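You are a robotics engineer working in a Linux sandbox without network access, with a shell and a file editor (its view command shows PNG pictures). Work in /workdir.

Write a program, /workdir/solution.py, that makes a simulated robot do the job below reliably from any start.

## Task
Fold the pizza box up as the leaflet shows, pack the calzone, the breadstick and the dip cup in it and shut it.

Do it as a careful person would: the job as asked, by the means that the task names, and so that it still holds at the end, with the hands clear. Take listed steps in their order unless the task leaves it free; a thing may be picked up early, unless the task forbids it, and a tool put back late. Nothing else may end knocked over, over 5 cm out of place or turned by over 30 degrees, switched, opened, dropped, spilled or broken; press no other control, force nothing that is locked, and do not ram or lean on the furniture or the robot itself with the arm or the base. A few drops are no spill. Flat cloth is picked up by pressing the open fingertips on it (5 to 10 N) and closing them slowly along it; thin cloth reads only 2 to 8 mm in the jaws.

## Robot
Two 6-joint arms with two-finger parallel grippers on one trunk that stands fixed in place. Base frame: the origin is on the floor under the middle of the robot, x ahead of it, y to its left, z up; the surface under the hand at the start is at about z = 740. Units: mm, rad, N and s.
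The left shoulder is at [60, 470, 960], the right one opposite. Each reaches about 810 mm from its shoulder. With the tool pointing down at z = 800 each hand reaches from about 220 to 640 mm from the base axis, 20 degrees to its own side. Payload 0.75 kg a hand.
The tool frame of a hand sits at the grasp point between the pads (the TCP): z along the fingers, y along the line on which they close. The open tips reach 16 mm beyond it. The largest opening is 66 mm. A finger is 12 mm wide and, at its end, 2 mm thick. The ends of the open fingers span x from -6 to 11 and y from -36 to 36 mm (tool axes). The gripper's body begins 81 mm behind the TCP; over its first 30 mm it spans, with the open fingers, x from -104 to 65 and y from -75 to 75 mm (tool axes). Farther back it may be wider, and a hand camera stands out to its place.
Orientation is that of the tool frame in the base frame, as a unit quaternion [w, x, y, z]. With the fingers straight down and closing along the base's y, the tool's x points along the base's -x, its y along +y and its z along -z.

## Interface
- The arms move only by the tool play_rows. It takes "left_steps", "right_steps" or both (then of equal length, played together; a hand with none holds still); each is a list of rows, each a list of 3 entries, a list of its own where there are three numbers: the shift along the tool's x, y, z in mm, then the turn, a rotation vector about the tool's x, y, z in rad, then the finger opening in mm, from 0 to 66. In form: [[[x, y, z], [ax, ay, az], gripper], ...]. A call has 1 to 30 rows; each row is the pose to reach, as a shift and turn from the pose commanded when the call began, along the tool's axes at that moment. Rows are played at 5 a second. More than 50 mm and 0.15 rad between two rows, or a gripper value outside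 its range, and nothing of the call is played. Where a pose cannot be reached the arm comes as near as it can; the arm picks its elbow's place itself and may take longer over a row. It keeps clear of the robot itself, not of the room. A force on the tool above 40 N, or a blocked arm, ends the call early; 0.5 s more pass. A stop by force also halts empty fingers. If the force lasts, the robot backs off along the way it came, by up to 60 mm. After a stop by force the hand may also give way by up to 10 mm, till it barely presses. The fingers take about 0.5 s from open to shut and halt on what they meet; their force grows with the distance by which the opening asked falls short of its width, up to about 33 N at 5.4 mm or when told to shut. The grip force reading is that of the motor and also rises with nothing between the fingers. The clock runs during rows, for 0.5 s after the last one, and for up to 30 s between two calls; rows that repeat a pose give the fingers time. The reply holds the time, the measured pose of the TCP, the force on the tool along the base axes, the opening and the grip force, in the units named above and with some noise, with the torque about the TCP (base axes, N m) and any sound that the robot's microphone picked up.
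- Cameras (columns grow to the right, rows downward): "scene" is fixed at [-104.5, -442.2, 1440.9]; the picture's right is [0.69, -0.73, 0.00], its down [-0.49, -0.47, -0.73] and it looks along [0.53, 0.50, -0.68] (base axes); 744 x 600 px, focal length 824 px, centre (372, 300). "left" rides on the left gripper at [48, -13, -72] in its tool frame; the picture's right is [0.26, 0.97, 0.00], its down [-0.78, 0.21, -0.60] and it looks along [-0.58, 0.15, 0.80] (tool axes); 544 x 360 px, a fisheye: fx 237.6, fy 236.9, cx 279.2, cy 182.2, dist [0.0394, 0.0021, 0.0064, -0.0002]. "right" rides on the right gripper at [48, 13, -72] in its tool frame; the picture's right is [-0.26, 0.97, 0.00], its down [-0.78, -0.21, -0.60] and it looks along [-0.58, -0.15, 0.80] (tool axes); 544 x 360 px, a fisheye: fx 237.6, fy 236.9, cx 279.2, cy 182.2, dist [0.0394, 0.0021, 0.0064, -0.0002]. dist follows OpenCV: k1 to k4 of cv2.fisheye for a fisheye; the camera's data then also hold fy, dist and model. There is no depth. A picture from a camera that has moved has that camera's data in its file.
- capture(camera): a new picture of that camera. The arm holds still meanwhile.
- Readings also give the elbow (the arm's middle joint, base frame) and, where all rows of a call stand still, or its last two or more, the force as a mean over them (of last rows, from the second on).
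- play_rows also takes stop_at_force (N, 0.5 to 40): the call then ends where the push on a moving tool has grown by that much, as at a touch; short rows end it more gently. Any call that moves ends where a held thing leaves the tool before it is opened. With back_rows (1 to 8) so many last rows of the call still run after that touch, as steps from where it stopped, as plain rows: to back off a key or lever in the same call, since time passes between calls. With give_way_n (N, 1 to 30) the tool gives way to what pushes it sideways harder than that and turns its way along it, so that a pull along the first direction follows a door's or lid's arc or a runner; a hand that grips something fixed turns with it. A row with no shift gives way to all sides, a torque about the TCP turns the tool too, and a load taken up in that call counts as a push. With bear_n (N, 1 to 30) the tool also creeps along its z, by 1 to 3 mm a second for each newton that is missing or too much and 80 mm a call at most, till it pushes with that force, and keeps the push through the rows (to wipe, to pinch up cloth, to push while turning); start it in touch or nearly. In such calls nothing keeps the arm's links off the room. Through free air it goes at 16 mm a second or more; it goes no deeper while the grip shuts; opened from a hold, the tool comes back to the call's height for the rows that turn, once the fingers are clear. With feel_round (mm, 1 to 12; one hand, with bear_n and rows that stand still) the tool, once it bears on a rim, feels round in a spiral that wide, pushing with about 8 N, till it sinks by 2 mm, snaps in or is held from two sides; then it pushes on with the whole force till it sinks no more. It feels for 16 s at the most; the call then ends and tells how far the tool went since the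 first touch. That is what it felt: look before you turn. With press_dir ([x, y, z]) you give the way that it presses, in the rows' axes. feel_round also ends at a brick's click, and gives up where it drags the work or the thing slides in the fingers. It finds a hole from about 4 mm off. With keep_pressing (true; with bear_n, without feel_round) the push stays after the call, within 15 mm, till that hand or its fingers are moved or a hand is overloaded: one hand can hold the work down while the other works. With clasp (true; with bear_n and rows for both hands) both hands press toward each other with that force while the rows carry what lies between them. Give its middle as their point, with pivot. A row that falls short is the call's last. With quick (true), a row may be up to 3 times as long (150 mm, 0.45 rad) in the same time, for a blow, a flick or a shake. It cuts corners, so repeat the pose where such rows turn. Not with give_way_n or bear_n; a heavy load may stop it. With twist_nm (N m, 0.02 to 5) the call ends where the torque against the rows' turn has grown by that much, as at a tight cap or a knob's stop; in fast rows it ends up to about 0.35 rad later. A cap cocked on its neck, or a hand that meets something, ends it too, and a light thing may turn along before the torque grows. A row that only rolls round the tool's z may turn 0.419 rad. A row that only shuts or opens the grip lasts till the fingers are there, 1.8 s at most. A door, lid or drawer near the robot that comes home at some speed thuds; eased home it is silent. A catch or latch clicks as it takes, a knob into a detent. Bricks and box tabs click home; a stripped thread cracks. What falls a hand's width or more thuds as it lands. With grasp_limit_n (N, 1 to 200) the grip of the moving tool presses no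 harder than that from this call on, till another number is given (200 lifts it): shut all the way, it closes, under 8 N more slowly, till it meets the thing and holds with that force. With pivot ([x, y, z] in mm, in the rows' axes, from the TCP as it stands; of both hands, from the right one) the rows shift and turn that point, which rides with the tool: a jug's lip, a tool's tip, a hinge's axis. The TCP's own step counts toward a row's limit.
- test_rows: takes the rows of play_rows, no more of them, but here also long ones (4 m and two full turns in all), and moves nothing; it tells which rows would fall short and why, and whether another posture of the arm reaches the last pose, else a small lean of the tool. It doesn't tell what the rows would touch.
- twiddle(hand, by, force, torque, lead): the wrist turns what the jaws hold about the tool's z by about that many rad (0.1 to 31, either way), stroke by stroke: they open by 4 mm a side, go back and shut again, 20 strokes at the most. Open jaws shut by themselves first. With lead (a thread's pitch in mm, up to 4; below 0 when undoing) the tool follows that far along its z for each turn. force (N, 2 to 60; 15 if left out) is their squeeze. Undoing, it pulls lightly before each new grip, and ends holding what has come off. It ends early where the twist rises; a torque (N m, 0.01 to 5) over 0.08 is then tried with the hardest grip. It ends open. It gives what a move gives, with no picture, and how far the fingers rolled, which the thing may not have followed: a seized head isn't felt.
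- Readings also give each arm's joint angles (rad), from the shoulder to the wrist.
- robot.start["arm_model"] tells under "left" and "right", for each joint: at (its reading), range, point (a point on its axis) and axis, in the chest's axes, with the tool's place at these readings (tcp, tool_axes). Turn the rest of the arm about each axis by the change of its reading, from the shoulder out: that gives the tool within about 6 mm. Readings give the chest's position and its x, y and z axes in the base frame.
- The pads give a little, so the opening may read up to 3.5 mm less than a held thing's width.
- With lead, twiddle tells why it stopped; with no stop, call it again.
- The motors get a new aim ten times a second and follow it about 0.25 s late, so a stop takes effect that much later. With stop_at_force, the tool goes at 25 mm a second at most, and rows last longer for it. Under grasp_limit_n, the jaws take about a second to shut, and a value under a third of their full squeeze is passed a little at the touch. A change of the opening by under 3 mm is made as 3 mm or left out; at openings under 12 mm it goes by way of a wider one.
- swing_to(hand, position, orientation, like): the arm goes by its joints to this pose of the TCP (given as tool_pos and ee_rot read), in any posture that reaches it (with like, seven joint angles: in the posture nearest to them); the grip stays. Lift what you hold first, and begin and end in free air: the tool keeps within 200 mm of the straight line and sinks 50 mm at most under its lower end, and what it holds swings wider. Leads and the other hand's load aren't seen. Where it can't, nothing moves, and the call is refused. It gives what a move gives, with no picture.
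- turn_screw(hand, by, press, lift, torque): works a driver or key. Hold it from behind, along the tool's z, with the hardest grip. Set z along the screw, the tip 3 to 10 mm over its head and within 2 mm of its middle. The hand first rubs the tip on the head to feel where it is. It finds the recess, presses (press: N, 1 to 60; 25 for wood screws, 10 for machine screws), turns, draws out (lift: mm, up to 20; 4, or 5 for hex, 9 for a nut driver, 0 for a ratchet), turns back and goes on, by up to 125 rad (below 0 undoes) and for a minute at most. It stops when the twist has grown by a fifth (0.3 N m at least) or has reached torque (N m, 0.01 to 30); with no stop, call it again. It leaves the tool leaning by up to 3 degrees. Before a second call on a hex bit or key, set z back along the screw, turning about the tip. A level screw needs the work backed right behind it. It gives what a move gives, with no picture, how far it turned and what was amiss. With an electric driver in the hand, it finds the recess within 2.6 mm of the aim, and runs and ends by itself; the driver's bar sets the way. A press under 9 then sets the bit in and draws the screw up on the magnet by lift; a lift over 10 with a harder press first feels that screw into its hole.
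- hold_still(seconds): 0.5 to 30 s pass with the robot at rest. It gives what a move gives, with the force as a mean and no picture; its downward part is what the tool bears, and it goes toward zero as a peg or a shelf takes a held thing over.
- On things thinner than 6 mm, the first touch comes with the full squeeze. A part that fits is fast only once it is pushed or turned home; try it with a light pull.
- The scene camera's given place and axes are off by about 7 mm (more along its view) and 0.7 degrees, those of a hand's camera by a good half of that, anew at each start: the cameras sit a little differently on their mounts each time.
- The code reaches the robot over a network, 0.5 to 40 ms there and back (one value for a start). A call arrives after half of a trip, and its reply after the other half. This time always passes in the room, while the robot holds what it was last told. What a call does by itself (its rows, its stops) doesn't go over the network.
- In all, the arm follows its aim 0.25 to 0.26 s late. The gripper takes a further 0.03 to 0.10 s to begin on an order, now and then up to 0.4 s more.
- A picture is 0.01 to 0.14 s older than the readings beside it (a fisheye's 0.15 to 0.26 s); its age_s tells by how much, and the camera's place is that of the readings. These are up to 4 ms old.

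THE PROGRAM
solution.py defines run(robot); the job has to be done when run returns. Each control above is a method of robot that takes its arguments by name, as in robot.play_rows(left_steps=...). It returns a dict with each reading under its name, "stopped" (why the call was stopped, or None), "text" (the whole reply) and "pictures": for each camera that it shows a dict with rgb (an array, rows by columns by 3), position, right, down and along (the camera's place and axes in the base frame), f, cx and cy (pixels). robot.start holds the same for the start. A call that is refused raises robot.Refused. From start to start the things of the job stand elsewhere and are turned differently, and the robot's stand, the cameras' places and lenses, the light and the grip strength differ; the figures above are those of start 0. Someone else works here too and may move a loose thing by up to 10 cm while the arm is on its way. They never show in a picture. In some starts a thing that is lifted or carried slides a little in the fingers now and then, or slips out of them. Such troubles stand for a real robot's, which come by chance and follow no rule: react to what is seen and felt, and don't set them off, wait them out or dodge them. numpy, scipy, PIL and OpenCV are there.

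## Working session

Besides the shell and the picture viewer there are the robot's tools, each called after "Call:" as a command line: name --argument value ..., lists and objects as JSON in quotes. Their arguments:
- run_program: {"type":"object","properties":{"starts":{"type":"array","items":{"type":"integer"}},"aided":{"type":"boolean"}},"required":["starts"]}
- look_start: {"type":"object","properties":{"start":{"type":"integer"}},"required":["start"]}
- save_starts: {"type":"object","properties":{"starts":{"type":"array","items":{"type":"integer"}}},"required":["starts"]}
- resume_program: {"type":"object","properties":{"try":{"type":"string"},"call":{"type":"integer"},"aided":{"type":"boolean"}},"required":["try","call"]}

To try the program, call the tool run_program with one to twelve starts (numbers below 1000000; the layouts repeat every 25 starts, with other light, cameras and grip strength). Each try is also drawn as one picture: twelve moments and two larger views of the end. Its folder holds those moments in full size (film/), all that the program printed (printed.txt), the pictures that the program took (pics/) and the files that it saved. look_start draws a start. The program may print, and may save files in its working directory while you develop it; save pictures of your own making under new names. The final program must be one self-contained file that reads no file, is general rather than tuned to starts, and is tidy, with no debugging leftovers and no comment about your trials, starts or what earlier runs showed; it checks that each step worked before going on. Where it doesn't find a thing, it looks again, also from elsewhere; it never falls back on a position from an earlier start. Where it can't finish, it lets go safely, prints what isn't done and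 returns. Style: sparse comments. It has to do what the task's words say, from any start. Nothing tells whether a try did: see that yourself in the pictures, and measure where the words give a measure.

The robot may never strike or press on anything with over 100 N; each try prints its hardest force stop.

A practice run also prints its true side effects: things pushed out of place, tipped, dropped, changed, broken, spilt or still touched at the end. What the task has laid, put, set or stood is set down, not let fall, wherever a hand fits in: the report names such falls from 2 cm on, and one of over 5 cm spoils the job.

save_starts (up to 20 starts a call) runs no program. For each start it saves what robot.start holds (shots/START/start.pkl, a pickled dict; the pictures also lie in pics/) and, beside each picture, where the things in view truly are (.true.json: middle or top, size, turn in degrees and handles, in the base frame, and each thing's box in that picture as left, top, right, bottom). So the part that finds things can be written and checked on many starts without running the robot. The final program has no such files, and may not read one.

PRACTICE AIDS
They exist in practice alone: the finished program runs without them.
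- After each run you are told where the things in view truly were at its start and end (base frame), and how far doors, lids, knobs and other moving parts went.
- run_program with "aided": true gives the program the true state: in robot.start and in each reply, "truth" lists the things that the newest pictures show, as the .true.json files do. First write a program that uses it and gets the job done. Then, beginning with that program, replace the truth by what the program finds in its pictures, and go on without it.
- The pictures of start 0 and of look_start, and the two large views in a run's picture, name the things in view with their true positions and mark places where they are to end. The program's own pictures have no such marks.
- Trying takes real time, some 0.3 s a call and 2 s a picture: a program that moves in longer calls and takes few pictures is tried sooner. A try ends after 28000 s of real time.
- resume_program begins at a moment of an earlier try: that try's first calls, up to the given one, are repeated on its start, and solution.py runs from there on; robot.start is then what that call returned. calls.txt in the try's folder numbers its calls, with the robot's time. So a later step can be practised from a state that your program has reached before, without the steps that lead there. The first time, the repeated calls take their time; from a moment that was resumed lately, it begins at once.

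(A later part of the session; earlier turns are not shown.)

Call:
run_program --starts '[21,23,20,39,45,26,29,30,40,49]' --aided true

```text
start 21: the program ran to its end; ended at 1638 s after 737 calls; force stops 1, the hardest at 40 N; side effects: none; picture: runs/091_start21/film.png
truly, at the start (base frame, mm): pizza box middle [436.0, 244.0, 741.0], turned -33.0 degrees; calzone middle [571.0, -77.0, 761.0], turned 101.0 degrees; pizza box inside top [437.0, 246.0, 743.0], turned -33.0 degrees; breadstick middle [486.0, -83.0, 760.0], turned 88.0 degrees; dip cup middle [407.0, -88.0, 762.0], turned 104.0 degrees; serving board middle [486.0, -83.0, 745.0], turned 94.0 degrees; pizza box front wall middle [371.0, 146.0, 741.0], turned to -0.0 degrees (shut 90.0, open 0.0); pizza box left front ear middle [277.0, 208.0, 741.0], turned to -0.0 degrees (shut 90.0, open 0.0); pizza box left side middle [342.0, 306.0, 741.0], turned to 0.0 degrees (shut 90.0, open 0.0); pizza box wall top middle [355.0, 122.0, 741.0], turned to -0.0 degrees (shut 90.0, open 0.0); pizza box inner wall middle [340.0, 98.0, 741.0], turned to 0.0 degrees (shut 90.0, open 0.0); pizza box right front ear middle [465.0, 85.0, 741.0], turned to -0.0 degrees (shut 90.0, open 0.0); pizza box right side middle [529.0, 183.0, 741.0], turned to 0.0 degrees (shut 90.0, open 0.0); pizza box back wall middle [500.0, 342.0, 741.0], turned to -0.0 degrees (shut 90.0, open 0.0); pizza box left back ear middle [406.0, 403.0, 741.0], turned to 0.0 degrees (shut 90.0, open 0.0); pizza box right back ear middle [593.0, 280.0, 741.0], turned to 0.0 degrees (shut 90.0, open 0.0)
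truly, at the end (base frame, mm): pizza box middle [387.0, 96.0, 741.0], turned 1.0 degrees; pizza box back wall middle [385.0, 189.0, 767.0], turned to 87.6 degrees (shut 90.0, open 0.0); pizza box lid middle [387.0, 104.0, 791.0], turned to 93.4 degrees (shut 90.0, open 0.0); pizza box left lid wing middle [305.0, 99.0, 771.0], turned to 90.4 degrees (shut 90.0, open 0.0); pizza box left side middle [300.0, 95.0, 767.0], turned to 89.5 degrees (shut 90.0, open 0.0); pizza box right lid wing middle [469.0, 102.0, 771.0], turned to 88.8 degrees (shut 90.0, open 0.0); pizza box right side middle [474.0, 98.0, 767.0], turned to 89.4 degrees (shut 90.0, open 0.0); scrap tray middle [420.0, 810.0, 751.0], turned -90.0 degrees; serving board middle [486.0, -83.0, 745.0], turned 94.0 degrees
truly, parts that move: pizza box front wall turns from 90 (shut) to 0 (open) degrees: -0 at the start, -4.6 to 90.5 on the way, 89.4 at the end; pizza box left front ear turns from 90 (shut) to 0 (open) degrees: -0 at the start, -78.3 to 143.9 on the way, 89.6 at the end; pizza box left side turns from 90 (shut) to 0 (open) degrees: 0 at the start, 0 to 162.4 on the way, 89.5 at the end; pizza box wall top turns from 90 (shut) to 0 (open) degrees: -0 at the start, -0.1 to 97 on the way, 90.6 at the end; pizza box inner wall turns from 90 (shut) to 0 (open) degrees: 0 at the start, 0 to 110.3 on the way, 88.6 at the end; pizza box right front ear turns from 90 (shut) to 0 (open) degrees: -0 at the start, -76.8 to 142.7 on the way, 89.6 at the end; pizza box right side turns from 90 (shut) to 0 (open) degrees: 0 at the start, 0 to 162.5 on the way, 89.4 at the end; pizza box back wall turns from 90 (shut) to 0 (open) degrees: -0 at the start, -1.9 to 90.5 on the way, 87.6 at the end
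cal 14 misfit 2.7 d=[-4,2] -1  edge 272.0
!! 144 fold the near side a move was cut short
!! 236 crease the wall's top the right arm finds no way to crease the wall's top
!! 365 fold the far wing the finger slid off the edge
!! 384 fold the far wing the finger slid off the edge
!! 403 fold the far wing the finger slid off the edge
!! 422 fold the far wing the finger slid off the edge
!! 441 fold the far wing the finger slid off the edge
!! 460 fold the far wing the finger slid off the edge
!! 479 fold the far wing the finger slid off the edge
ALL DONE
737 calls 1848 s @=387,96,1 fr=89 to=91 in=89 ba=88 li=93 fl=86 ns=90 nfe=90 nbe=89 nw=90 fs=89 ffe=90 fbe=90 fw=89 cal=[360,68,754,88,0] bre=[430,99,753,92,0] dip=[360,144,756,123,0] ser=[486,-83,745,94,0]

start 23: the program ran to its end; ended at 1451 s after 618 calls; force stops 0; side effects: none; picture: runs/091_start23/film.png
truly, at the start (base frame, mm): pizza box middle [321.0, 176.0, 741.0], turned -7.0 degrees; calzone middle [304.0, -124.0, 761.0], turned -86.0 degrees; pizza box inside top [321.0, 178.0, 743.0], turned -7.0 degrees; breadstick middle [389.0, -129.0, 760.0], turned -99.0 degrees; dip cup middle [469.0, -134.0, 762.0], turned -83.0 degrees; pizza box front wall middle [306.0, 60.0, 741.0], turned to -0.0 degrees (shut 90.0, open 0.0); pizza box right side middle [432.0, 162.0, 741.0], turned to 0.0 degrees (shut 90.0, open 0.0); serving board middle [389.0, -129.0, 745.0], turned -93.0 degrees; pizza box wall top middle [302.0, 31.0, 741.0], turned to -0.0 degrees (shut 90.0, open 0.0); pizza box right front ear middle [417.0, 45.0, 741.0], turned to -0.0 degrees (shut 90.0, open 0.0); pizza box left side middle [210.0, 190.0, 741.0], turned to 0.0 degrees (shut 90.0, open 0.0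); pizza box inner wall middle [298.0, 3.0, 741.0], turned to 0.0 degrees (shut 90.0, open 0.0); pizza box left front ear middle [195.0, 74.0, 741.0], turned to -0.0 degrees (shut 90.0, open 0.0); pizza box back wall middle [336.0, 292.0, 741.0], turned to -0.0 degrees (shut 90.0, open 0.0); pizza box right back ear middle [447.0, 277.0, 741.0], turned to 0.0 degrees (shut 90.0, open 0.0); pizza box left back ear middle [225.0, 306.0, 741.0], turned to 0.0 degrees (shut 90.0, open 0.0)
truly, at the end (base frame, mm): pizza box inside top [390.0, 86.0, 743.0], turned -1.0 degrees; pizza box back wall middle [391.0, 176.0, 767.0], turned to 87.8 degrees (shut 90.0, open 0.0); leaflet middle [671.0, 397.0, 873.0], turned -69.0 degrees; serving board middle [389.0, -129.0, 745.0], turned -93.0 degrees; pizza box lid middle [390.0, 91.0, 790.0], turned to 93.8 degrees (shut 90.0, open 0.0); pizza box left lid wing middle [307.0, 89.0, 770.0], turned to 88.6 degrees (shut 90.0, open 0.0); pizza box left side middle [303.0, 85.0, 767.0], turned to 89.5 degrees (shut 90.0, open 0.0); pizza box right lid wing middle [472.0, 87.0, 770.0], turned to 88.2 degrees (shut 90.0, open 0.0); pizza box right side middle [476.0, 82.0, 767.0], turned to 89.5 degrees (shut 90.0, open 0.0); scrap tray middle [320.0, 810.0, 751.0], turned -90.0 degrees
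truly, parts that move: pizza box front wall turns from 90 (shut) to 0 (open) degrees: -0 at the start, -2.1 to 90.5 on the way, 89.4 at the end; pizza box right side turns from 90 (shut) to 0 (open) degrees: 0 at the start, 0 to 160.8 on the way, 89.5 at the end; pizza box wall top turns from 90 (shut) to 0 (open) degrees: -0 at the start, -0.2 to 97.6 on the way, 90.2 at the end; pizza box right front ear turns from 90 (shut) to 0 (open) degrees: -0 at the start, -68.6 to 143.2 on the way, 89.6 at the end; pizza box left side turns from 90 (shut) to 0 (open) degrees: 0 at the start, 0 to 147 on the way, 89.5 at the end; pizza box inner wall turns from 90 (shut) to 0 (open) degrees: 0 at the start, 0 to 110.6 on the way, 89 at the end; pizza box left front ear turns from 90 (shut) to 0 (open) degrees: -0 at the start, -24 to 163 on the way, 89.6 at the end; pizza box back wall turns from 90 (shut) to 0 (open) degrees: -0 at the start, -2 to 90.5 on the way, 87.8 at the end
cal 14 misfit 3.2 d=[-5,4] 0  edge 176.0
!! 101 fold the far side the finger slid off the edge
!! 258 roll the inner wall over the right arm finds no way to roll the inner wall over
!! 382 fold the far wing the finger slid off the edge
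ALL DONE
618 calls 1664 s @=389,84,-1 fr=89 to=90 in=89 ba=88 li=94 fl=86 ns=90 nfe=90 nbe=90 nw=89 fs=90 ffe=90 fbe=90 fw=88 cal=[358,55,754,-89,0] bre=[432,85,753,-91,0] dip=[365,129,756,-103,0] ser=[389,-129,745,-93,0]

start 20: the program ran to its end; ended at 1282 s after 560 calls; force stops 0; side effects: none; picture: runs/091_start20/film.png
truly, at the start (base frame, mm): pizza box middle [389.0, 149.0, 741.0], turned -12.0 degrees; calzone middle [540.0, -218.0, 761.0], turned 67.0 degrees; pizza box inside top [390.0, 151.0, 743.0], turned -12.0 degrees; breadstick middle [466.0, -176.0, 760.0], turned 54.0 degrees; dip cup middle [396.0, -137.0, 762.0], turned 70.0 degrees; serving board middle [466.0, -176.0, 745.0], turned 60.0 degrees; pizza box inner wall middle [353.0, -22.0, 741.0], turned to 0.0 degrees (shut 90.0, open 0.0); pizza box wall top middle [359.0, 6.0, 741.0], turned to -0.0 degrees (shut 90.0, open 0.0); pizza box front wall middle [365.0, 35.0, 741.0], turned to -0.0 degrees (shut 90.0, open 0.0); pizza box left side middle [280.0, 173.0, 741.0], turned to 0.0 degrees (shut 90.0, open 0.0); pizza box left front ear middle [255.0, 58.0, 741.0], turned to -0.0 degrees (shut 90.0, open 0.0); pizza box right front ear middle [474.0, 11.0, 741.0], turned to -0.0 degrees (shut 90.0, open 0.0); pizza box right side middle [499.0, 126.0, 741.0], turned to 0.0 degrees (shut 90.0, open 0.0); pizza box back wall middle [414.0, 264.0, 741.0], turned to -0.0 degrees (shut 90.0, open 0.0); pizza box left back ear middle [304.0, 287.0, 741.0], turned to 0.0 degrees (shut 90.0, open 0.0); pizza box right back ear middle [523.0, 240.0, 741.0], turned to 0.0 degrees (shut 90.0, open 0.0)
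truly, at the end (base frame, mm): pizza box back wall middle [386.0, 188.0, 767.0], turned to 87.7 degrees (shut 90.0, open 0.0); pizza box right back ear middle [444.0, 186.0, 767.0], turned to 89.7 degrees (shut 90.0, open 0.0); scrap tray middle [370.0, 710.0, 751.0], turned -90.0 degrees; serving board middle [466.0, -176.0, 745.0], turned 60.0 degrees; pizza box lid middle [389.0, 102.0, 790.0], turned to 93.7 degrees (shut 90.0, open 0.0); pizza box left lid wing middle [307.0, 97.0, 770.0], turned to 90.0 degrees (shut 90.0, open 0.0); pizza box left side middle [302.0, 92.0, 767.0], turned to 89.5 degrees (shut 90.0, open 0.0); pizza box right lid wing middle [471.0, 102.0, 770.0], turned to 88.8 degrees (shut 90.0, open 0.0); pizza box right side middle [476.0, 98.0, 767.0], turned to 89.5 degrees (shut 90.0, open 0.0)
truly, parts that move: pizza box inner wall turns from 90 (shut) to 0 (open) degrees: 0 at the start, 0 to 110.5 on the way, 89 at the end; pizza box wall top turns from 90 (shut) to 0 (open) degrees: -0 at the start, -0.2 to 97.1 on the way, 90.2 at the end; pizza box front wall turns from 90 (shut) to 0 (open) degrees: -0 at the start, -1.1 to 90.5 on the way, 89.4 at the end; pizza box left side turns from 90 (shut) to 0 (open) degrees: 0 at the start, 0 to 163.3 on the way, 89.5 at the end; pizza box left front ear turns from 90 (shut) to 0 (open) degrees: -0 at the start, -78.8 to 143.8 on the way, 89.6 at the end; pizza box right front ear turns from 90 (shut) to 0 (open) degrees: -0 at the start, -68.7 to 141.6 on the way, 89.6 at the end; pizza box right side turns from 90 (shut) to 0 (open) degrees: 0 at the start, 0 to 160.9 on the way, 89.5 at the end; pizza box back wall turns from 90 (shut) to 0 (open) degrees: -0 at the start, -1.9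 to 90.5 on the way, 87.7 at the end
cal 14 misfit 2.7 d=[4,-4] -1  edge 232.0
!! 279 fold the near wing the finger slid off the edge
ALL DONE
560 calls 1503 s @=389,95,2 fr=89 to=90 in=89 ba=88 li=94 fl=86 ns=90 nfe=90 nbe=90 nw=90 fs=90 ffe=90 fbe=90 fw=89 cal=[360,65,754,92,0] bre=[432,96,753,91,0] dip=[362,138,756,-8,0] ser=[466,-176,745,60,0]

start 39: the program ran to its end; ended at 1390 s after 611 calls; force stops 1, the hardest at 40 N; side effects: none; picture: runs/091_start39/film.png
truly, at the start (base frame, mm): pizza box middle [453.0, 111.0, 741.0], turned -16.0 degrees; calzone middle [544.0, -257.0, 761.0], turned -88.0 degrees; pizza box inside top [453.0, 113.0, 743.0], turned -16.0 degrees; breadstick middle [628.0, -264.0, 760.0], turned -101.0 degrees; dip cup middle [708.0, -271.0, 762.0], turned -85.0 degrees; pizza box left side middle [345.0, 141.0, 741.0], turned to 0.0 degrees (shut 90.0, open 0.0); pizza box left front ear middle [313.0, 28.0, 741.0], turned to -0.0 degrees (shut 90.0, open 0.0); pizza box front wall middle [421.0, -2.0, 741.0], turned to -0.0 degrees (shut 90.0, open 0.0); pizza box wall top middle [413.0, -29.0, 741.0], turned to -0.0 degrees (shut 90.0, open 0.0); pizza box inner wall middle [406.0, -57.0, 741.0], turned to 0.0 degrees (shut 90.0, open 0.0); pizza box left back ear middle [376.0, 254.0, 741.0], turned to 0.0 degrees (shut 90.0, open 0.0); pizza box back wall middle [484.0, 224.0, 741.0], turned to -0.0 degrees (shut 90.0, open 0.0); pizza box right side middle [561.0, 81.0, 741.0], turned to 0.0 degrees (shut 90.0, open 0.0); pizza box right front ear middle [529.0, -32.0, 741.0], turned to -0.0 degrees (shut 90.0, open 0.0); pizza box right back ear middle [592.0, 194.0, 741.0], turned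 to 0.0 degrees (shut 90.0, open 0.0); pizza box left lid wing middle [417.0, 363.0, 741.0], turned to 0.0 degrees (shut 90.0, open 0.0)
truly, at the end (base frame, mm): pizza box middle [371.0, 88.0, 741.0], turned -1.0 degrees; pizza box back wall middle [373.0, 180.0, 767.0], turned to 87.6 degrees (shut 90.0, open 0.0); pizza box lid middle [371.0, 95.0, 791.0], turned to 93.6 degrees (shut 90.0, open 0.0); pizza box left lid wing middle [289.0, 94.0, 771.0], turned to 89.3 degrees (shut 90.0, open 0.0); pizza box left side middle [284.0, 90.0, 767.0], turned to 89.4 degrees (shut 90.0, open 0.0); serving board middle [628.0, -264.0, 745.0], turned -95.0 degrees; pizza box right side middle [458.0, 86.0, 767.0], turned to 89.4 degrees (shut 90.0, open 0.0)
truly, parts that move: pizza box left side turns from 90 (shut) to 0 (open) degrees: 0 at the start, 0 to 163.3 on the way, 89.4 at the end; pizza box left front ear turns from 90 (shut) to 0 (open) degrees: -0 at the start, -78.8 to 150.7 on the way, 89.6 at the end; pizza box front wall turns from 90 (shut) to 0 (open) degrees: -0 at the start, -5.4 to 90.5 on the way, 89.4 at the end; pizza box wall top turns from 90 (shut) to 0 (open) degrees: -0 at the start, -0 to 96.8 on the way, 90.1 at the end; pizza box inner wall turns from 90 (shut) to 0 (open) degrees: 0 at the start, 0 to 110.9 on the way, 89.1 at the end; pizza box left back ear turns from 90 (shut) to 0 (open) degrees: 0 at the start, -78.8 to 142.1 on the way, 89.5 at the end; pizza box back wall turns from 90 (shut) to 0 (open) degrees: -0 at the start, -1.3 to 90.5 on the way, 87.6 at the end; pizza box right side turns from 90 (shut) to 0 (open) degrees: 0 at the start, 0 to 163.1 on the way, 89.4 at the end
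cal 14 misfit 3.2 d=[7,2] 0  edge 288.0
!! 86 fold the near side a move was cut short
!! 229 fold the far front ear the left arm finds no way to turn the far front ear in
ALL DONE
611 calls 1612 s @=371,88,-1 fr=89 to=90 in=89 ba=88 li=94 fl=86 ns=89 nfe=90 nbe=90 nw=89 fs=89 ffe=90 fbe=90 fw=88 cal=[343,54,754,-87,0] bre=[410,89,753,-92,0] dip=[353,121,755,1,0] ser=[628,-264,745,-95,0]

start 45: the program ran to its end; ended at 1369 s after 609 calls; force stops 3, the hardest at 40 N; side effects: none; picture: runs/091_start45/film.png
truly, at the start (base frame, mm): pizza box middle [389.0, 149.0, 741.0], turned -12.0 degrees; calzone middle [540.0, -218.0, 761.0], turned 67.0 degrees; pizza box inside top [390.0, 151.0, 743.0], turned -12.0 degrees; breadstick middle [466.0, -176.0, 760.0], turned 54.0 degrees; dip cup middle [396.0, -137.0, 762.0], turned 70.0 degrees; pizza box inner wall middle [353.0, -22.0, 741.0], turned to 0.0 degrees (shut 90.0, open 0.0); pizza box left side middle [280.0, 173.0, 741.0], turned to 0.0 degrees (shut 90.0, open 0.0); pizza box wall top middle [359.0, 6.0, 741.0], turned to -0.0 degrees (shut 90.0, open 0.0); serving board middle [466.0, -176.0, 745.0], turned 60.0 degrees; pizza box left front ear middle [255.0, 58.0, 741.0], turned to -0.0 degrees (shut 90.0, open 0.0); pizza box front wall middle [365.0, 35.0, 741.0], turned to -0.0 degrees (shut 90.0, open 0.0); pizza box left back ear middle [304.0, 287.0, 741.0], turned to 0.0 degrees (shut 90.0, open 0.0); pizza box back wall middle [414.0, 264.0, 741.0], turned to -0.0 degrees (shut 90.0, open 0.0); pizza box right front ear middle [474.0, 11.0, 741.0], turned to -0.0 degrees (shut 90.0, open 0.0); pizza box right side middle [499.0, 126.0, 741.0], turned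 to 0.0 degrees (shut 90.0, open 0.0); pizza box right back ear middle [523.0, 240.0, 741.0], turned to 0.0 degrees (shut 90.0, open 0.0)
truly, at the end (base frame, mm): pizza box back wall middle [381.0, 186.0, 767.0], turned to 87.6 degrees (shut 90.0, open 0.0); scrap tray middle [370.0, 710.0, 751.0], turned -90.0 degrees; serving board middle [466.0, -176.0, 745.0], turned 60.0 degrees; pizza box lid middle [383.0, 100.0, 791.0], turned to 93.3 degrees (shut 90.0, open 0.0); pizza box left lid wing middle [301.0, 95.0, 771.0], turned to 89.0 degrees (shut 90.0, open 0.0); pizza box left side middle [297.0, 91.0, 767.0], turned to 89.4 degrees (shut 90.0, open 0.0); pizza box right side middle [470.0, 95.0, 767.0], turned to 89.4 degrees (shut 90.0, open 0.0)
truly, parts that move: pizza box inner wall turns from 90 (shut) to 0 (open) degrees: 0 at the start, -0.1 to 110.5 on the way, 89.1 at the end; pizza box left side turns from 90 (shut) to 0 (open) degrees: 0 at the start, 0 to 163.3 on the way, 89.4 at the end; pizza box wall top turns from 90 (shut) to 0 (open) degrees: -0 at the start, -0.1 to 97 on the way, 90.1 at the end; pizza box left front ear turns from 90 (shut) to 0 (open) degrees: -0 at the start, -78.8 to 141.4 on the way, 89.6 at the end; pizza box front wall turns from 90 (shut) to 0 (open) degrees: -0 at the start, -3.3 to 90.5 on the way, 89.4 at the end; pizza box left back ear turns from 90 (shut) to 0 (open) degrees: 0 at the start, -78.8 to 143.2 on the way, 89.4 at the end; pizza box back wall turns from 90 (shut) to 0 (open) degrees: -0 at the start, -1.8 to 90.5 on the way, 87.6 at the end; pizza box right front ear turns from 90 (shut) to 0 (open) degrees: -0 at the start, -78.3 to 142.2 on the way, 89.6 at the end
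cal 14 misfit 3.9 d=[3,-4] -1  edge 232.0
!! 80 fold the near side a move was cut short
!! 132 fold the near side a move was cut short
!! 219 fold the far front ear the left arm finds no way to turn the far front ear in
!! 367 fold the far wing the finger slid off the edge
!! 386 fold the far wing the finger slid off the edge
ALL DONE
609 calls 1597 s @=383,93,1 fr=89 to=90 in=89 ba=88 li=93 fl=86 ns=89 nfe=90 nbe=89 nw=89 fs=89 ffe=90 fbe=90 fw=89 cal=[355,67,754,92,0] bre=[428,94,753,91,0] dip=[357,140,756,-10,0] ser=[466,-176,745,60,0]

start 26: the program ran to its end; ended at 1209 s after 552 calls; force stops 1, the hardest at 40 N; side effects: none; picture: runs/091_start26/film.png
truly, at the start (base frame, mm): pizza box middle [447.0, 127.0, 741.0], turned 39.0 degrees; calzone middle [372.0, -224.0, 761.0], turned -71.0 degrees; pizza box inside top [446.0, 128.0, 743.0], turned 39.0 degrees; breadstick middle [456.0, -207.0, 760.0], turned -84.0 degrees; dip cup middle [534.0, -190.0, 762.0], turned -68.0 degrees; pizza box left side middle [360.0, 56.0, 741.0], turned to 0.0 degrees (shut 90.0, open 0.0); pizza box left back ear middle [286.0, 147.0, 741.0], turned to 0.0 degrees (shut 90.0, open 0.0); pizza box back wall middle [373.0, 218.0, 741.0], turned to -0.0 degrees (shut 90.0, open 0.0); serving board middle [456.0, -207.0, 745.0], turned -78.0 degrees; pizza box left front ear middle [434.0, -35.0, 741.0], turned to -0.0 degrees (shut 90.0, open 0.0); pizza box left lid wing middle [221.0, 243.0, 741.0], turned to 0.0 degrees (shut 90.0, open 0.0); pizza box lid middle [302.0, 305.0, 741.0], turned to -0.0 degrees (shut 90.0, open 0.0); pizza box front wall middle [521.0, 36.0, 741.0], turned to -0.0 degrees (shut 90.0, open 0.0); pizza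 box right side middle [534.0, 197.0, 741.0], turned to -0.0 degrees (shut 90.0, open 0.0); pizza box right back ear middle [460.0, 288.0, 741.0], turned to 0.0 degrees (shut 90.0, open 0.0); pizza box wall top middle [539.0, 13.0, 741.0], turned to -0.0 degrees (shut 90.0, open 0.0)
truly, at the end (base frame, mm): scrap tray middle [370.0, 660.0, 751.0], turned -90.0 degrees; pizza box back wall middle [386.0, 180.0, 767.0], turned to 87.6 degrees (shut 90.0, open 0.0); serving board middle [456.0, -207.0, 745.0], turned -78.0 degrees; pizza box lid middle [388.0, 94.0, 790.0], turned to 93.8 degrees (shut 90.0, open 0.0); pizza box left side middle [302.0, 85.0, 767.0], turned to 89.5 degrees (shut 90.0, open 0.0); pizza box right lid wing middle [471.0, 93.0, 770.0], turned to 88.6 degrees (shut 90.0, open 0.0); pizza box right side middle [475.0, 89.0, 767.0], turned to 89.5 degrees (shut 90.0, open 0.0)
truly, parts that move: pizza box left side turns from 90 (shut) to 0 (open) degrees: 0 at the start, -0.2 to 162.8 on the way, 89.5 at the end; pizza box left back ear turns from 90 (shut) to 0 (open) degrees: 0 at the start, -78.5 to 142.3 on the way, 89.5 at the end; pizza box back wall turns from 90 (shut) to 0 (open) degrees: -0 at the start, -1.9 to 90.5 on the way, 87.6 at the end; pizza box left front ear turns from 90 (shut) to 0 (open) degrees: -0 at the start, -78.3 to 142.8 on the way, 89.6 at the end; pizza box left lid wing turns from 90 (shut) to 0 (open) degrees: 0 at the start, 0 to 172 on the way, 88.7 at the end; pizza box lid turns from 90 (shut) to 0 (open) degrees: -0 at the start, -1.7 to 93.8 on the way, 93.8 at the end; pizza box front wall turns from 90 (shut) to 0 (open) degrees: -0 at the start, -4.5 to 90.5 on the way, 89.4 at the end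; pizza box right side turns from 90 (shut) to 0 (open) degrees: -0 at the start, -0 to 162.7 on the way, 89.5 at the end
cal 14 misfit 4.8 d=[1,2] 0  edge 232.0
!! 141 fold the near side a move was cut short
!! 201 fold the far front ear the left arm finds no way to turn the far front ear in
ALL DONE
552 calls 1418 s @=388,87,1 fr=89 to=91 in=88 ba=88 li=94 fl=86 ns=90 nfe=90 nbe=90 nw=89 fs=90 ffe=90 fbe=90 fw=89 cal=[358,60,754,-88,0] bre=[428,89,753,-89,0] dip=[362,135,756,17,0] ser=[456,-207,745,-78,0]

start 29: the program ran to its end; ended at 1388 s after 606 calls; force stops 1, the hardest at 40 N; side effects: none; picture: runs/091_start29/film.png
truly, at the start (base frame, mm): pizza box middle [412.0, 115.0, 741.0], turned 11.0 degrees; calzone middle [512.0, -184.0, 761.0], turned -96.0 degrees; pizza box inside top [412.0, 117.0, 743.0], turned 11.0 degrees; breadstick middle [595.0, -203.0, 760.0], turned -109.0 degrees; dip cup middle [673.0, -222.0, 762.0], turned -93.0 degrees; pizza box left side middle [302.0, 94.0, 741.0], turned to 0.0 degrees (shut 90.0, open 0.0); pizza box left back ear middle [281.0, 209.0, 741.0], turned to 0.0 degrees (shut 90.0, open 0.0); pizza box back wall middle [391.0, 230.0, 741.0], turned to -0.0 degrees (shut 90.0, open 0.0); pizza box left front ear middle [324.0, -21.0, 741.0], turned to -0.0 degrees (shut 90.0, open 0.0); pizza box inner wall middle [445.0, -57.0, 741.0], turned to -0.0 degrees (shut 90.0, open 0.0); pizza box wall top middle [439.0, -29.0, 741.0], turned to -0.0 degrees (shut 90.0, open 0.0); pizza box front wall middle [434.0, 0.0, 741.0], turned to -0.0 degrees (shut 90.0, open 0.0); pizza box left lid wing middle [269.0, 325.0, 741.0], turned to 0.0 degrees (shut 90.0, open 0.0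); pizza box right side middle [523.0, 136.0, 741.0], turned to 0.0 degrees (shut 90.0, open 0.0); pizza box lid middle [370.0, 340.0, 741.0], turned to 0.0 degrees (shut 90.0, open 0.0); pizza box right back ear middle [501.0, 250.0, 741.0], turned to 0.0 degrees (shut 90.0, open 0.0)
truly, at the end (base frame, mm): pizza box middle [381.0, 94.0, 741.0], turned 1.0 degrees; pizza box back wall middle [381.0, 187.0, 767.0], turned to 87.6 degrees (shut 90.0, open 0.0); scrap tray middle [420.0, 710.0, 751.0], turned -90.0 degrees; pizza box lid middle [381.0, 101.0, 790.0], turned to 93.8 degrees (shut 90.0, open 0.0); pizza box left lid wing middle [299.0, 97.0, 770.0], turned to 90.1 degrees (shut 90.0, open 0.0); pizza box left side middle [295.0, 93.0, 767.0], turned to 89.5 degrees (shut 90.0, open 0.0); serving board middle [595.0, -203.0, 745.0], turned -103.0 degrees; pizza box right side middle [468.0, 95.0, 767.0], turned to 89.5 degrees (shut 90.0, open 0.0)
truly, parts that move: pizza box left side turns from 90 (shut) to 0 (open) degrees: 0 at the start, 0 to 163.2 on the way, 89.5 at the end; pizza box left back ear turns from 90 (shut) to 0 (open) degrees: 0 at the start, -78.8 to 149.2 on the way, 89.5 at the end; pizza box back wall turns from 90 (shut) to 0 (open) degrees: -0 at the start, -1.5 to 90.5 on the way, 87.6 at the end; pizza box left front ear turns from 90 (shut) to 0 (open) degrees: -0 at the start, -78.8 to 150.8 on the way, 89.6 at the end; pizza box inner wall turns from 90 (shut) to 0 (open) degrees: -0 at the start, -0 to 110.6 on the way, 91.1 at the end; pizza box wall top turns from 90 (shut) to 0 (open) degrees: -0 at the start, -0.2 to 96.5 on the way, 88.1 at the end; pizza box front wall turns from 90 (shut) to 0 (open) degrees: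 -0 at the start, -8.2 to 90.5 on the way, 89.4 at the end; pizza box left lid wing turns from 90 (shut) to 0 (open) degrees: 0 at the start, 0 to 172 on the way, 90.1 at the end
cal 14 misfit 4.4 d=[1,-3] -1  edge 272.0
!! 67 fold the near side a move was cut short
!! 316 fold the near wing the finger slid off the edge
!! 404 fold the flap the finger slid off the edge
ALL DONE
606 calls 1590 s @=381,94,1 fr=89 to=88 in=91 ba=88 li=94 fl=86 ns=90 nfe=90 nbe=90 nw=90 fs=90 ffe=90 fbe=90 fw=89 cal=[349,68,754,-87,0] bre=[423,96,753,-90,0] dip=[354,145,756,12,0] ser=[595,-203,745,-103,0]

start 30: the program ran to its end; ended at 1336 s after 611 calls; force stops 2, the hardest at 40 N; side effects: none; picture: runs/091_start30/film.png
truly, at the start (base frame, mm): pizza box middle [321.0, 192.0, 741.0], turned 21.0 degrees; calzone middle [613.0, -174.0, 761.0], turned 83.0 degrees; pizza box inside top [321.0, 193.0, 743.0], turned 21.0 degrees; breadstick middle [530.0, -153.0, 760.0], turned 70.0 degrees; dip cup middle [453.0, -133.0, 762.0], turned 86.0 degrees; serving board middle [530.0, -153.0, 745.0], turned 76.0 degrees; pizza box inner wall middle [384.0, 29.0, 741.0], turned to -0.0 degrees (shut 90.0, open 0.0); pizza box front wall middle [364.0, 82.0, 741.0], turned to -0.0 degrees (shut 90.0, open 0.0); pizza box left side middle [217.0, 151.0, 741.0], turned to 0.0 degrees (shut 90.0, open 0.0); pizza box wall top middle [374.0, 55.0, 741.0], turned to -0.0 degrees (shut 90.0, open 0.0); pizza box left front ear middle [259.0, 42.0, 741.0], turned to -0.0 degrees (shut 90.0, open 0.0); pizza box right side middle [426.0, 232.0, 741.0], turned to 0.0 degrees (shut 90.0, open 0.0); pizza box right front ear middle [468.0, 123.0, 741.0],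 turned to -0.0 degrees (shut 90.0, open 0.0); pizza box back wall middle [279.0, 301.0, 741.0], turned to -0.0 degrees (shut 90.0, open 0.0); pizza box left back ear middle [175.0, 260.0, 741.0], turned to 0.0 degrees (shut 90.0, open 0.0); pizza box right back ear middle [383.0, 341.0, 741.0], turned to 0.0 degrees (shut 90.0, open 0.0)
truly, at the end (base frame, mm): pizza box middle [383.0, 91.0, 741.0], turned 2.0 degrees; pizza box back wall middle [380.0, 184.0, 767.0], turned to 87.6 degrees (shut 90.0, open 0.0); pizza box right back ear middle [438.0, 182.0, 767.0], turned to 89.4 degrees (shut 90.0, open 0.0); pizza box lid middle [383.0, 98.0, 791.0], turned to 93.2 degrees (shut 90.0, open 0.0); scrap tray middle [320.0, 760.0, 751.0], turned -90.0 degrees; pizza box left lid wing middle [301.0, 92.0, 771.0], turned to 88.7 degrees (shut 90.0, open 0.0); pizza box left side middle [297.0, 88.0, 767.0], turned to 89.4 degrees (shut 90.0, open 0.0); serving board middle [530.0, -153.0, 745.0], turned 76.0 degrees; pizza box right lid wing middle [466.0, 99.0, 771.0], turned to 88.7 degrees (shut 90.0, open 0.0); pizza box right side middle [470.0, 95.0, 767.0], turned to 89.4 degrees (shut 90.0, open 0.0)
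truly, parts that move: pizza box inner wall turns from 90 (shut) to 0 (open) degrees: -0 at the start, -0 to 110.5 on the way, 88.1 at the end; pizza box front wall turns from 90 (shut) to 0 (open) degrees: -0 at the start, -5.6 to 90.5 on the way, 89.4 at the end; pizza box left side turns from 90 (shut) to 0 (open) degrees: 0 at the start, 0 to 162.6 on the way, 89.4 at the end; pizza box wall top turns from 90 (shut) to 0 (open) degrees: -0 at the start, -0.2 to 96.9 on the way, 91.1 at the end; pizza box left front ear turns from 90 (shut) to 0 (open) degrees: -0 at the start, -77.5 to 143.6 on the way, 89.6 at the end; pizza box right side turns from 90 (shut) to 0 (open) degrees: 0 at the start, 0 to 161.1 on the way, 89.4 at the end; pizza box right front ear turns from 90 (shut) to 0 (open) degrees: -0 at the start, -69.8 to 140.9 on the way, 89.6 at the end; pizza box back wall turns from 90 (shut) to 0 (open) degrees: -0 at the start, -1.8 to 90.5 on the way, 87.6 at the end
cal 14 misfit 3.4 d=[0,-1] -0  edge 176.0
!! 117 fold the far side the finger slid off the edge
!! 149 fold the far side a move was cut short
!! 173 fold the near side a move was cut short
!! 358 fold the far wing the finger slid off the edge
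!! 377 fold the far wing the finger slid off the edge
!! 396 fold the far wing the finger slid off the edge
ALL DONE
611 calls 1510 s @=383,91,2 fr=89 to=91 in=88 ba=88 li=93 fl=86 ns=89 nfe=90 nbe=90 nw=89 fs=89 ffe=90 fbe=89 fw=89 cal=[353,60,754,93,0] bre=[426,97,753,91,0] dip=[354,137,756,156,0] ser=[530,-153,745,76,0]

start 40: the program ran to its end; ended at 1474 s after 664 calls; force stops 2, the hardest at 40 N; side effects: none; picture: runs/091_start40/film.png
truly, at the start (base frame, mm): pizza box middle [442.0, 237.0, 741.0], turned 43.0 degrees; calzone middle [391.0, -105.0, 761.0], turned -103.0 degrees; pizza box inside top [441.0, 239.0, 743.0], turned 43.0 degrees; breadstick middle [471.0, -133.0, 760.0], turned -116.0 degrees; dip cup middle [546.0, -160.0, 762.0], turned -100.0 degrees; serving board middle [471.0, -133.0, 745.0], turned -110.0 degrees; pizza box left side middle [360.0, 160.0, 741.0], turned to 0.0 degrees (shut 90.0, open 0.0); pizza box left front ear middle [441.0, 75.0, 741.0], turned to -0.0 degrees (shut 90.0, open 0.0); pizza box left back ear middle [280.0, 245.0, 741.0], turned to 0.0 degrees (shut 90.0, open 0.0); pizza box back wall middle [361.0, 322.0, 741.0], turned to -0.0 degrees (shut 90.0, open 0.0); pizza box front wall middle [523.0, 152.0, 741.0], turned to -0.0 degrees (shut 90.0, open 0.0); pizza box left lid wing middle [208.0, 336.0, 741.0], turned to 0.0 degrees (shut 90.0, open 0.0); pizza box wall top middle [542.0, 131.0, 741.0], turned to -0.0 degrees (shut 90.0, open 0.0); pizza box inner wall middle [562.0, 111.0, 741.0], turned to 0.0 degrees (shut 90.0, open 0.0); pizza box lid middle [284.0, 404.0, 741.0], turned to 0.0 degrees (shut 90.0, open 0.0); pizza box right side middle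 [523.0, 314.0, 741.0], turned to 0.0 degrees (shut 90.0, open 0.0)
truly, at the end (base frame, mm): pizza box middle [373.0, 89.0, 741.0], turned -2.0 degrees; pizza box back wall middle [376.0, 182.0, 767.0], turned to 87.6 degrees (shut 90.0, open 0.0); pizza box right back ear middle [434.0, 176.0, 767.0], turned to 89.5 degrees (shut 90.0, open 0.0); pizza box lid middle [373.0, 96.0, 791.0], turned to 93.5 degrees (shut 90.0, open 0.0); pizza box left lid wing middle [291.0, 95.0, 771.0], turned to 89.3 degrees (shut 90.0, open 0.0); pizza box left side middle [287.0, 91.0, 767.0], turned to 89.4 degrees (shut 90.0, open 0.0); serving board middle [471.0, -133.0, 745.0], turned -110.0 degrees; pizza box right lid wing middle [456.0, 91.0, 771.0], turned to 89.1 degrees (shut 90.0, open 0.0); pizza box right side middle [460.0, 87.0, 767.0], turned to 89.4 degrees (shut 90.0, open 0.0); leaflet middle [732.0, 265.0, 873.0], turned -86.0 degrees
truly, parts that move: pizza box left side turns from 90 (shut) to 0 (open) degrees: 0 at the start, 0 to 163.2 on the way, 89.4 at the end; pizza box left front ear turns from 90 (shut) to 0 (open) degrees: -0 at the start, -78.8 to 142.5 on the way, 89.6 at the end; pizza box left back ear turns from 90 (shut) to 0 (open) degrees: 0 at the start, -78.8 to 142.8 on the way, 89.5 at the end; pizza box back wall turns from 90 (shut) to 0 (open) degrees: -0 at the start, -1.9 to 90.5 on the way, 87.6 at the end; pizza box front wall turns from 90 (shut) to 0 (open) degrees: -0 at the start, -4.2 to 90.5 on the way, 89.4 at the end; pizza box left lid wing turns from 90 (shut) to 0 (open) degrees: 0 at the start, 0 to 172 on the way, 89.3 at the end; pizza box wall top turns from 90 (shut) to 0 (open) degrees: -0 at the start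, -0 to 97 on the way, 86.9 at the end; pizza box inner wall turns from 90 (shut) to 0 (open) degrees: 0 at the start, 0 to 106.3 on the way, 92.3 at the end
cal 14 misfit 4.5 d=[2,7] 1  edge 184.0
!! 99 fold the near side a move was cut short
!! 345 fold the near wing the finger slid off the edge
!! 426 fold the far wing a move was cut short
ALL DONE
664 calls 1659 s @=373,89,-2 fr=89 to=87 in=92 ba=88 li=94 fl=86 ns=89 nfe=90 nbe=90 nw=89 fs=89 ffe=90 fbe=90 fw=89 cal=[341,60,754,-89,0] bre=[417,91,753,-92,0] dip=[350,142,756,2,0] ser=[471,-133,745,-110,0]

start 49: the program ran to its end; ended at 1420 s after 614 calls; force stops 0; side effects: none; picture: runs/091_start49/film.png
truly, at the start (base frame, mm): pizza box middle [491.0, 118.0, 741.0], turned -9.0 degrees; calzone middle [417.0, -189.0, 761.0], turned -77.0 degrees; pizza box inside top [491.0, 120.0, 743.0], turned -9.0 degrees; breadstick middle [502.0, -180.0, 760.0], turned -90.0 degrees; dip cup middle [581.0, -172.0, 762.0], turned -74.0 degrees; pizza box left side middle [380.0, 135.0, 741.0], turned to 0.0 degrees (shut 90.0, open 0.0); pizza box left front ear middle [362.0, 19.0, 741.0], turned to -0.0 degrees (shut 90.0, open 0.0); pizza box front wall middle [473.0, 2.0, 741.0], turned to -0.0 degrees (shut 90.0, open 0.0); pizza box left back ear middle [398.0, 251.0, 741.0], turned to 0.0 degrees (shut 90.0, open 0.0); pizza box wall top middle [468.0, -26.0, 741.0], turned to -0.0 degrees (shut 90.0, open 0.0); serving board middle [502.0, -180.0, 745.0], turned -84.0 degrees; pizza box inner wall middle [464.0, -54.0, 741.0], turned to 0.0 degrees (shut 90.0, open 0.0); pizza box back wall middle [508.0, 234.0, 741.0], turned to -0.0 degrees (shut 90.0, open 0.0); pizza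 box right side middle [601.0, 101.0, 741.0], turned to 0.0 degrees (shut 90.0, open 0.0); pizza box right front ear middle [583.0, -15.0, 741.0], turned to -0.0 degrees (shut 90.0, open 0.0); pizza box left lid wing middle [425.0, 364.0, 741.0], turned to 0.0 degrees (shut 90.0, open 0.0)
truly, at the end (base frame, mm): pizza box middle [380.0, 93.0, 741.0], turned -1.0 degrees; pizza box back wall middle [381.0, 185.0, 767.0], turned to 87.6 degrees (shut 90.0, open 0.0); pizza box right back ear middle [439.0, 181.0, 767.0], turned to 89.4 degrees (shut 90.0, open 0.0); pizza box lid middle [380.0, 100.0, 791.0], turned to 93.5 degrees (shut 90.0, open 0.0); serving board middle [502.0, -180.0, 745.0], turned -84.0 degrees; pizza box left lid wing middle [297.0, 98.0, 771.0], turned to 89.1 degrees (shut 90.0, open 0.0); pizza box left side middle [293.0, 94.0, 767.0], turned to 89.4 degrees (shut 90.0, open 0.0); pizza box right lid wing middle [462.0, 96.0, 771.0], turned to 89.1 degrees (shut 90.0, open 0.0); pizza box right side middle [466.0, 92.0, 767.0], turned to 89.4 degrees (shut 90.0, open 0.0)
truly, parts that move: pizza box left side turns from 90 (shut) to 0 (open) degrees: 0 at the start, 0 to 163.3 on the way, 89.4 at the end; pizza box left front ear turns from 90 (shut) to 0 (open) degrees: -0 at the start, -78.8 to 150 on the way, 89.6 at the end; pizza box front wall turns from 90 (shut) to 0 (open) degrees: -0 at the start, -4.2 to 90.5 on the way, 89.4 at the end; pizza box left back ear turns from 90 (shut) to 0 (open) degrees: 0 at the start, -78.8 to 143 on the way, 89.4 at the end; pizza box wall top turns from 90 (shut) to 0 (open) degrees: -0 at the start, -0 to 96.2 on the way, 89.5 at the end; pizza box inner wall turns from 90 (shut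) to 0 (open) degrees: 0 at the start, 0 to 99.9 on the way, 89.7 at the end; pizza box back wall turns from 90 (shut) to 0 (open) degrees: -0 at the start, -1.9 to 90.5 on the way, 87.6 at the end; pizza box right side turns from 90 (shut) to 0 (open) degrees: 0 at the start, 0 to 163 on the way, 89.4 at the end
cal 14 misfit 3.3 d=[3,3] 1  edge 280.0
!! 216 fold the far front ear the left arm finds no way to turn the far front ear in
!! 370 fold the far wing the finger slid off the edge
!! 387 fold the far wing the finger slid off the edge
ALL DONE
614 calls 1613 s @=380,93,-1 fr=89 to=90 in=90 ba=88 li=94 fl=86 ns=89 nfe=90 nbe=89 nw=89 fs=89 ffe=90 fbe=89 fw=89 cal=[346,64,754,-89,0] bre=[420,93,753,-90,0] dip=[354,137,756,21,0] ser=[502,-180,745,-84,0]
```

```bash
cd /workdir
for r in 21 30 45; do awk '/== fold the far wing call/{c++} c==1||c==2' runs/091_start$r/log.txt | grep -E "plan|bite" | sed -E 's/ +[0-9]+ bite:[0-9]+ L//; s/ e\[/[/; s/@=[^ ]*//' | head -12 | tr '\n' '|' | cut -c1-620; echo; done; grep -h "plan lift the far wing" runs/091*/log.txt | sort | uniq -c
```

```text
  plan lift the far wing [245, 7, -1]|[1,0,0] F[16,-3,25] w53.6/8 |[-1,0,0] F[-2,2,28] w53.6/13 |[-1,0,0] F[10,-2,26] w53.6/13 fw=2|[-1,0,0] F[12,-2,24] w53.6/12 fw=6|[-16,-1,-9] F[-5,-1,21] w0.0/6  fw=0|  plan lift the far wing [245, 7, -1]|[1,-1,0] F[14,-4,24] w51.8/6 |[0,-1,0] F[8,-2,28] w51.4/13 |[0,-1,-1] F[12,-3,24] w51.4/13 fw=3|[0,-1,0] F[12,-3,26] w51.4/12 fw=6|[-8,-2,-3] F[1,-3,27] w30.3/0  fw=0|

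  plan lift the far wing [245, 7, -1]|[1,0,0] F[14,0,24] w51.8/9 |[0,0,0] F[0,2,26] w51.8/12 |[0,0,0] F[13,-2,25] w51.4/13 fw=3|[0,0,0] F[13,-2,25] w51.4/12 fw=7|[-12,-1,-6] F[-4,0,24] w16.4/0  fw=0|  plan lift the far wing [245, 7, -1]|[0,-1,0] F[12,-2,25] w50.4/9 |[0,-1,0] F[9,-2,25] w50.4/13 |[0,-1,0] F[14,-3,26] w50.4/13 fw=3|[0,-1,0] F[13,-3,25] w50.4/13 fw=6|[-14,-2,-8] F[-2,-1,18] w0.0/18  fw=1|

  plan lift the far wing [220, 0, -1]|[0,1,0] F[10,0,24] w53.0/8 |[-1,1,0] F[0,2,28] w52.8/12 |[-1,1,0] F[11,-2,27] w52.8/12 fw=2|[-1,1,0] F[11,-1,27] w52.8/13 fw=6|[-13,1,-6] F[-7,1,26] w14.4/0  nw=66 fw=0|  plan lift the far wing [220, 0, -1]|[1,2,0] F[16,-3,23] w51.0/10 |[0,2,0] F[10,0,25] w50.8/13 |[0,2,0] F[15,-2,25] w50.8/13 fw=3|[0,2,0] F[14,-2,25] w50.8/12 fw=6|[-15,1,-9] F[-6,0,23] w0.0/26  fw=7|

     10   plan lift the far wing [220, 0, -1]
     16   plan lift the far wing [245, 7, -1]
```

```bash
cd /workdir; ls; wc -l src/*.py; cat mk.sh; cat lg.sh
```

```text
__pycache__
a_.py
avg.py
bites.py
col.npy
col.py
col2.py
ed.py
ev.py
fake.py
feas.py
food_c.py
food_t.py
last.sh
lg.sh
mk.sh
mont.py
pics
rect.py
runs
shots
solution.py
src
start0
t1.py
t2.py
t3.py
t4.py
t5.py
t6.py
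t7.py
tools.py
v
vt.py
   316 src/arm.py
    88 src/box.py
   145 src/box2.py
    47 src/dev.py
   179 src/dev2.py
    20 src/e1.py
    16 src/e10.py
     8 src/e11.py
    13 src/e12.py
    22 src/e13.py
     7 src/e14.py
    16 src/e15.py
    33 src/e16.py
     7 src/e17.py
    13 src/e18.py
    26 src/e19.py
    37 src/e2.py
     9 src/e20.py
    19 src/e21.py
     5 src/e22.py
     4 src/e23.py
     6 src/e24.py
     5 src/e25.py
    14 src/e26.py
     9 src/e27.py
     9 src/e28.py
     8 src/e29.py
    25 src/e3.py
     8 src/e30.py
    11 src/e31.py
     8 src/e32.py
     5 src/e33.py
    19 src/e4.py
    35 src/e40.py
    22 src/e41.py
    24 src/e5.py
    27 src/e6.py
    51 src/e7.py
    19 src/e8.py
     5 src/e9.py
   208 src/eyes.py
   195 src/f1.py
   226 src/job.py
   117 src/kin.py
   117 src/kin2.py
     9 src/main.py
    76 src/motion0.py
   139 src/motion1.py
   187 src/motion2.py
   621 src/ops.py
   485 src/ops_old.py
   183 src/view.py
  3903 total
#!/bin/bash
# ./mk.sh [LAST=n] [run call step]  -> dev build, optionally resuming
cd /workdir; for f in kin2 box2 arm view eyes ops job dev2; do cat src/$f.py; echo; echo; done > solution.py
if [[ $1 == LAST=* ]]; then echo $1 >> solution.py; shift; fi
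if [ -n "$1" ]; then python3 - "$@" >> solution.py <<'P'
import sys,pickle,zlib,base64
run,call,step=sys.argv[1],int(sys.argv[2]),int(sys.argv[3])
f=open(f'/workdir/runs/{run}/states.pkl','rb')
while True:
    s=pickle.load(f)
    if s['calls']==call: break
print('RESUME=',repr((base64.b64encode(zlib.compress(pickle.dumps(s))).decode(),step)))
P
fi
python3 -m py_compile solution.py
#!/bin/bash
# ./lg.sh [run] : compact log
cd /workdir; d=${1:-$(ls -d runs/* | tail -1 | xargs basename)}; cut -c1-${W:-170} runs/$d/log.txt | grep -vE "^[0-9]+ cal " | sed -E 's/([a-z_]+):[0-9]+/\1/'
```

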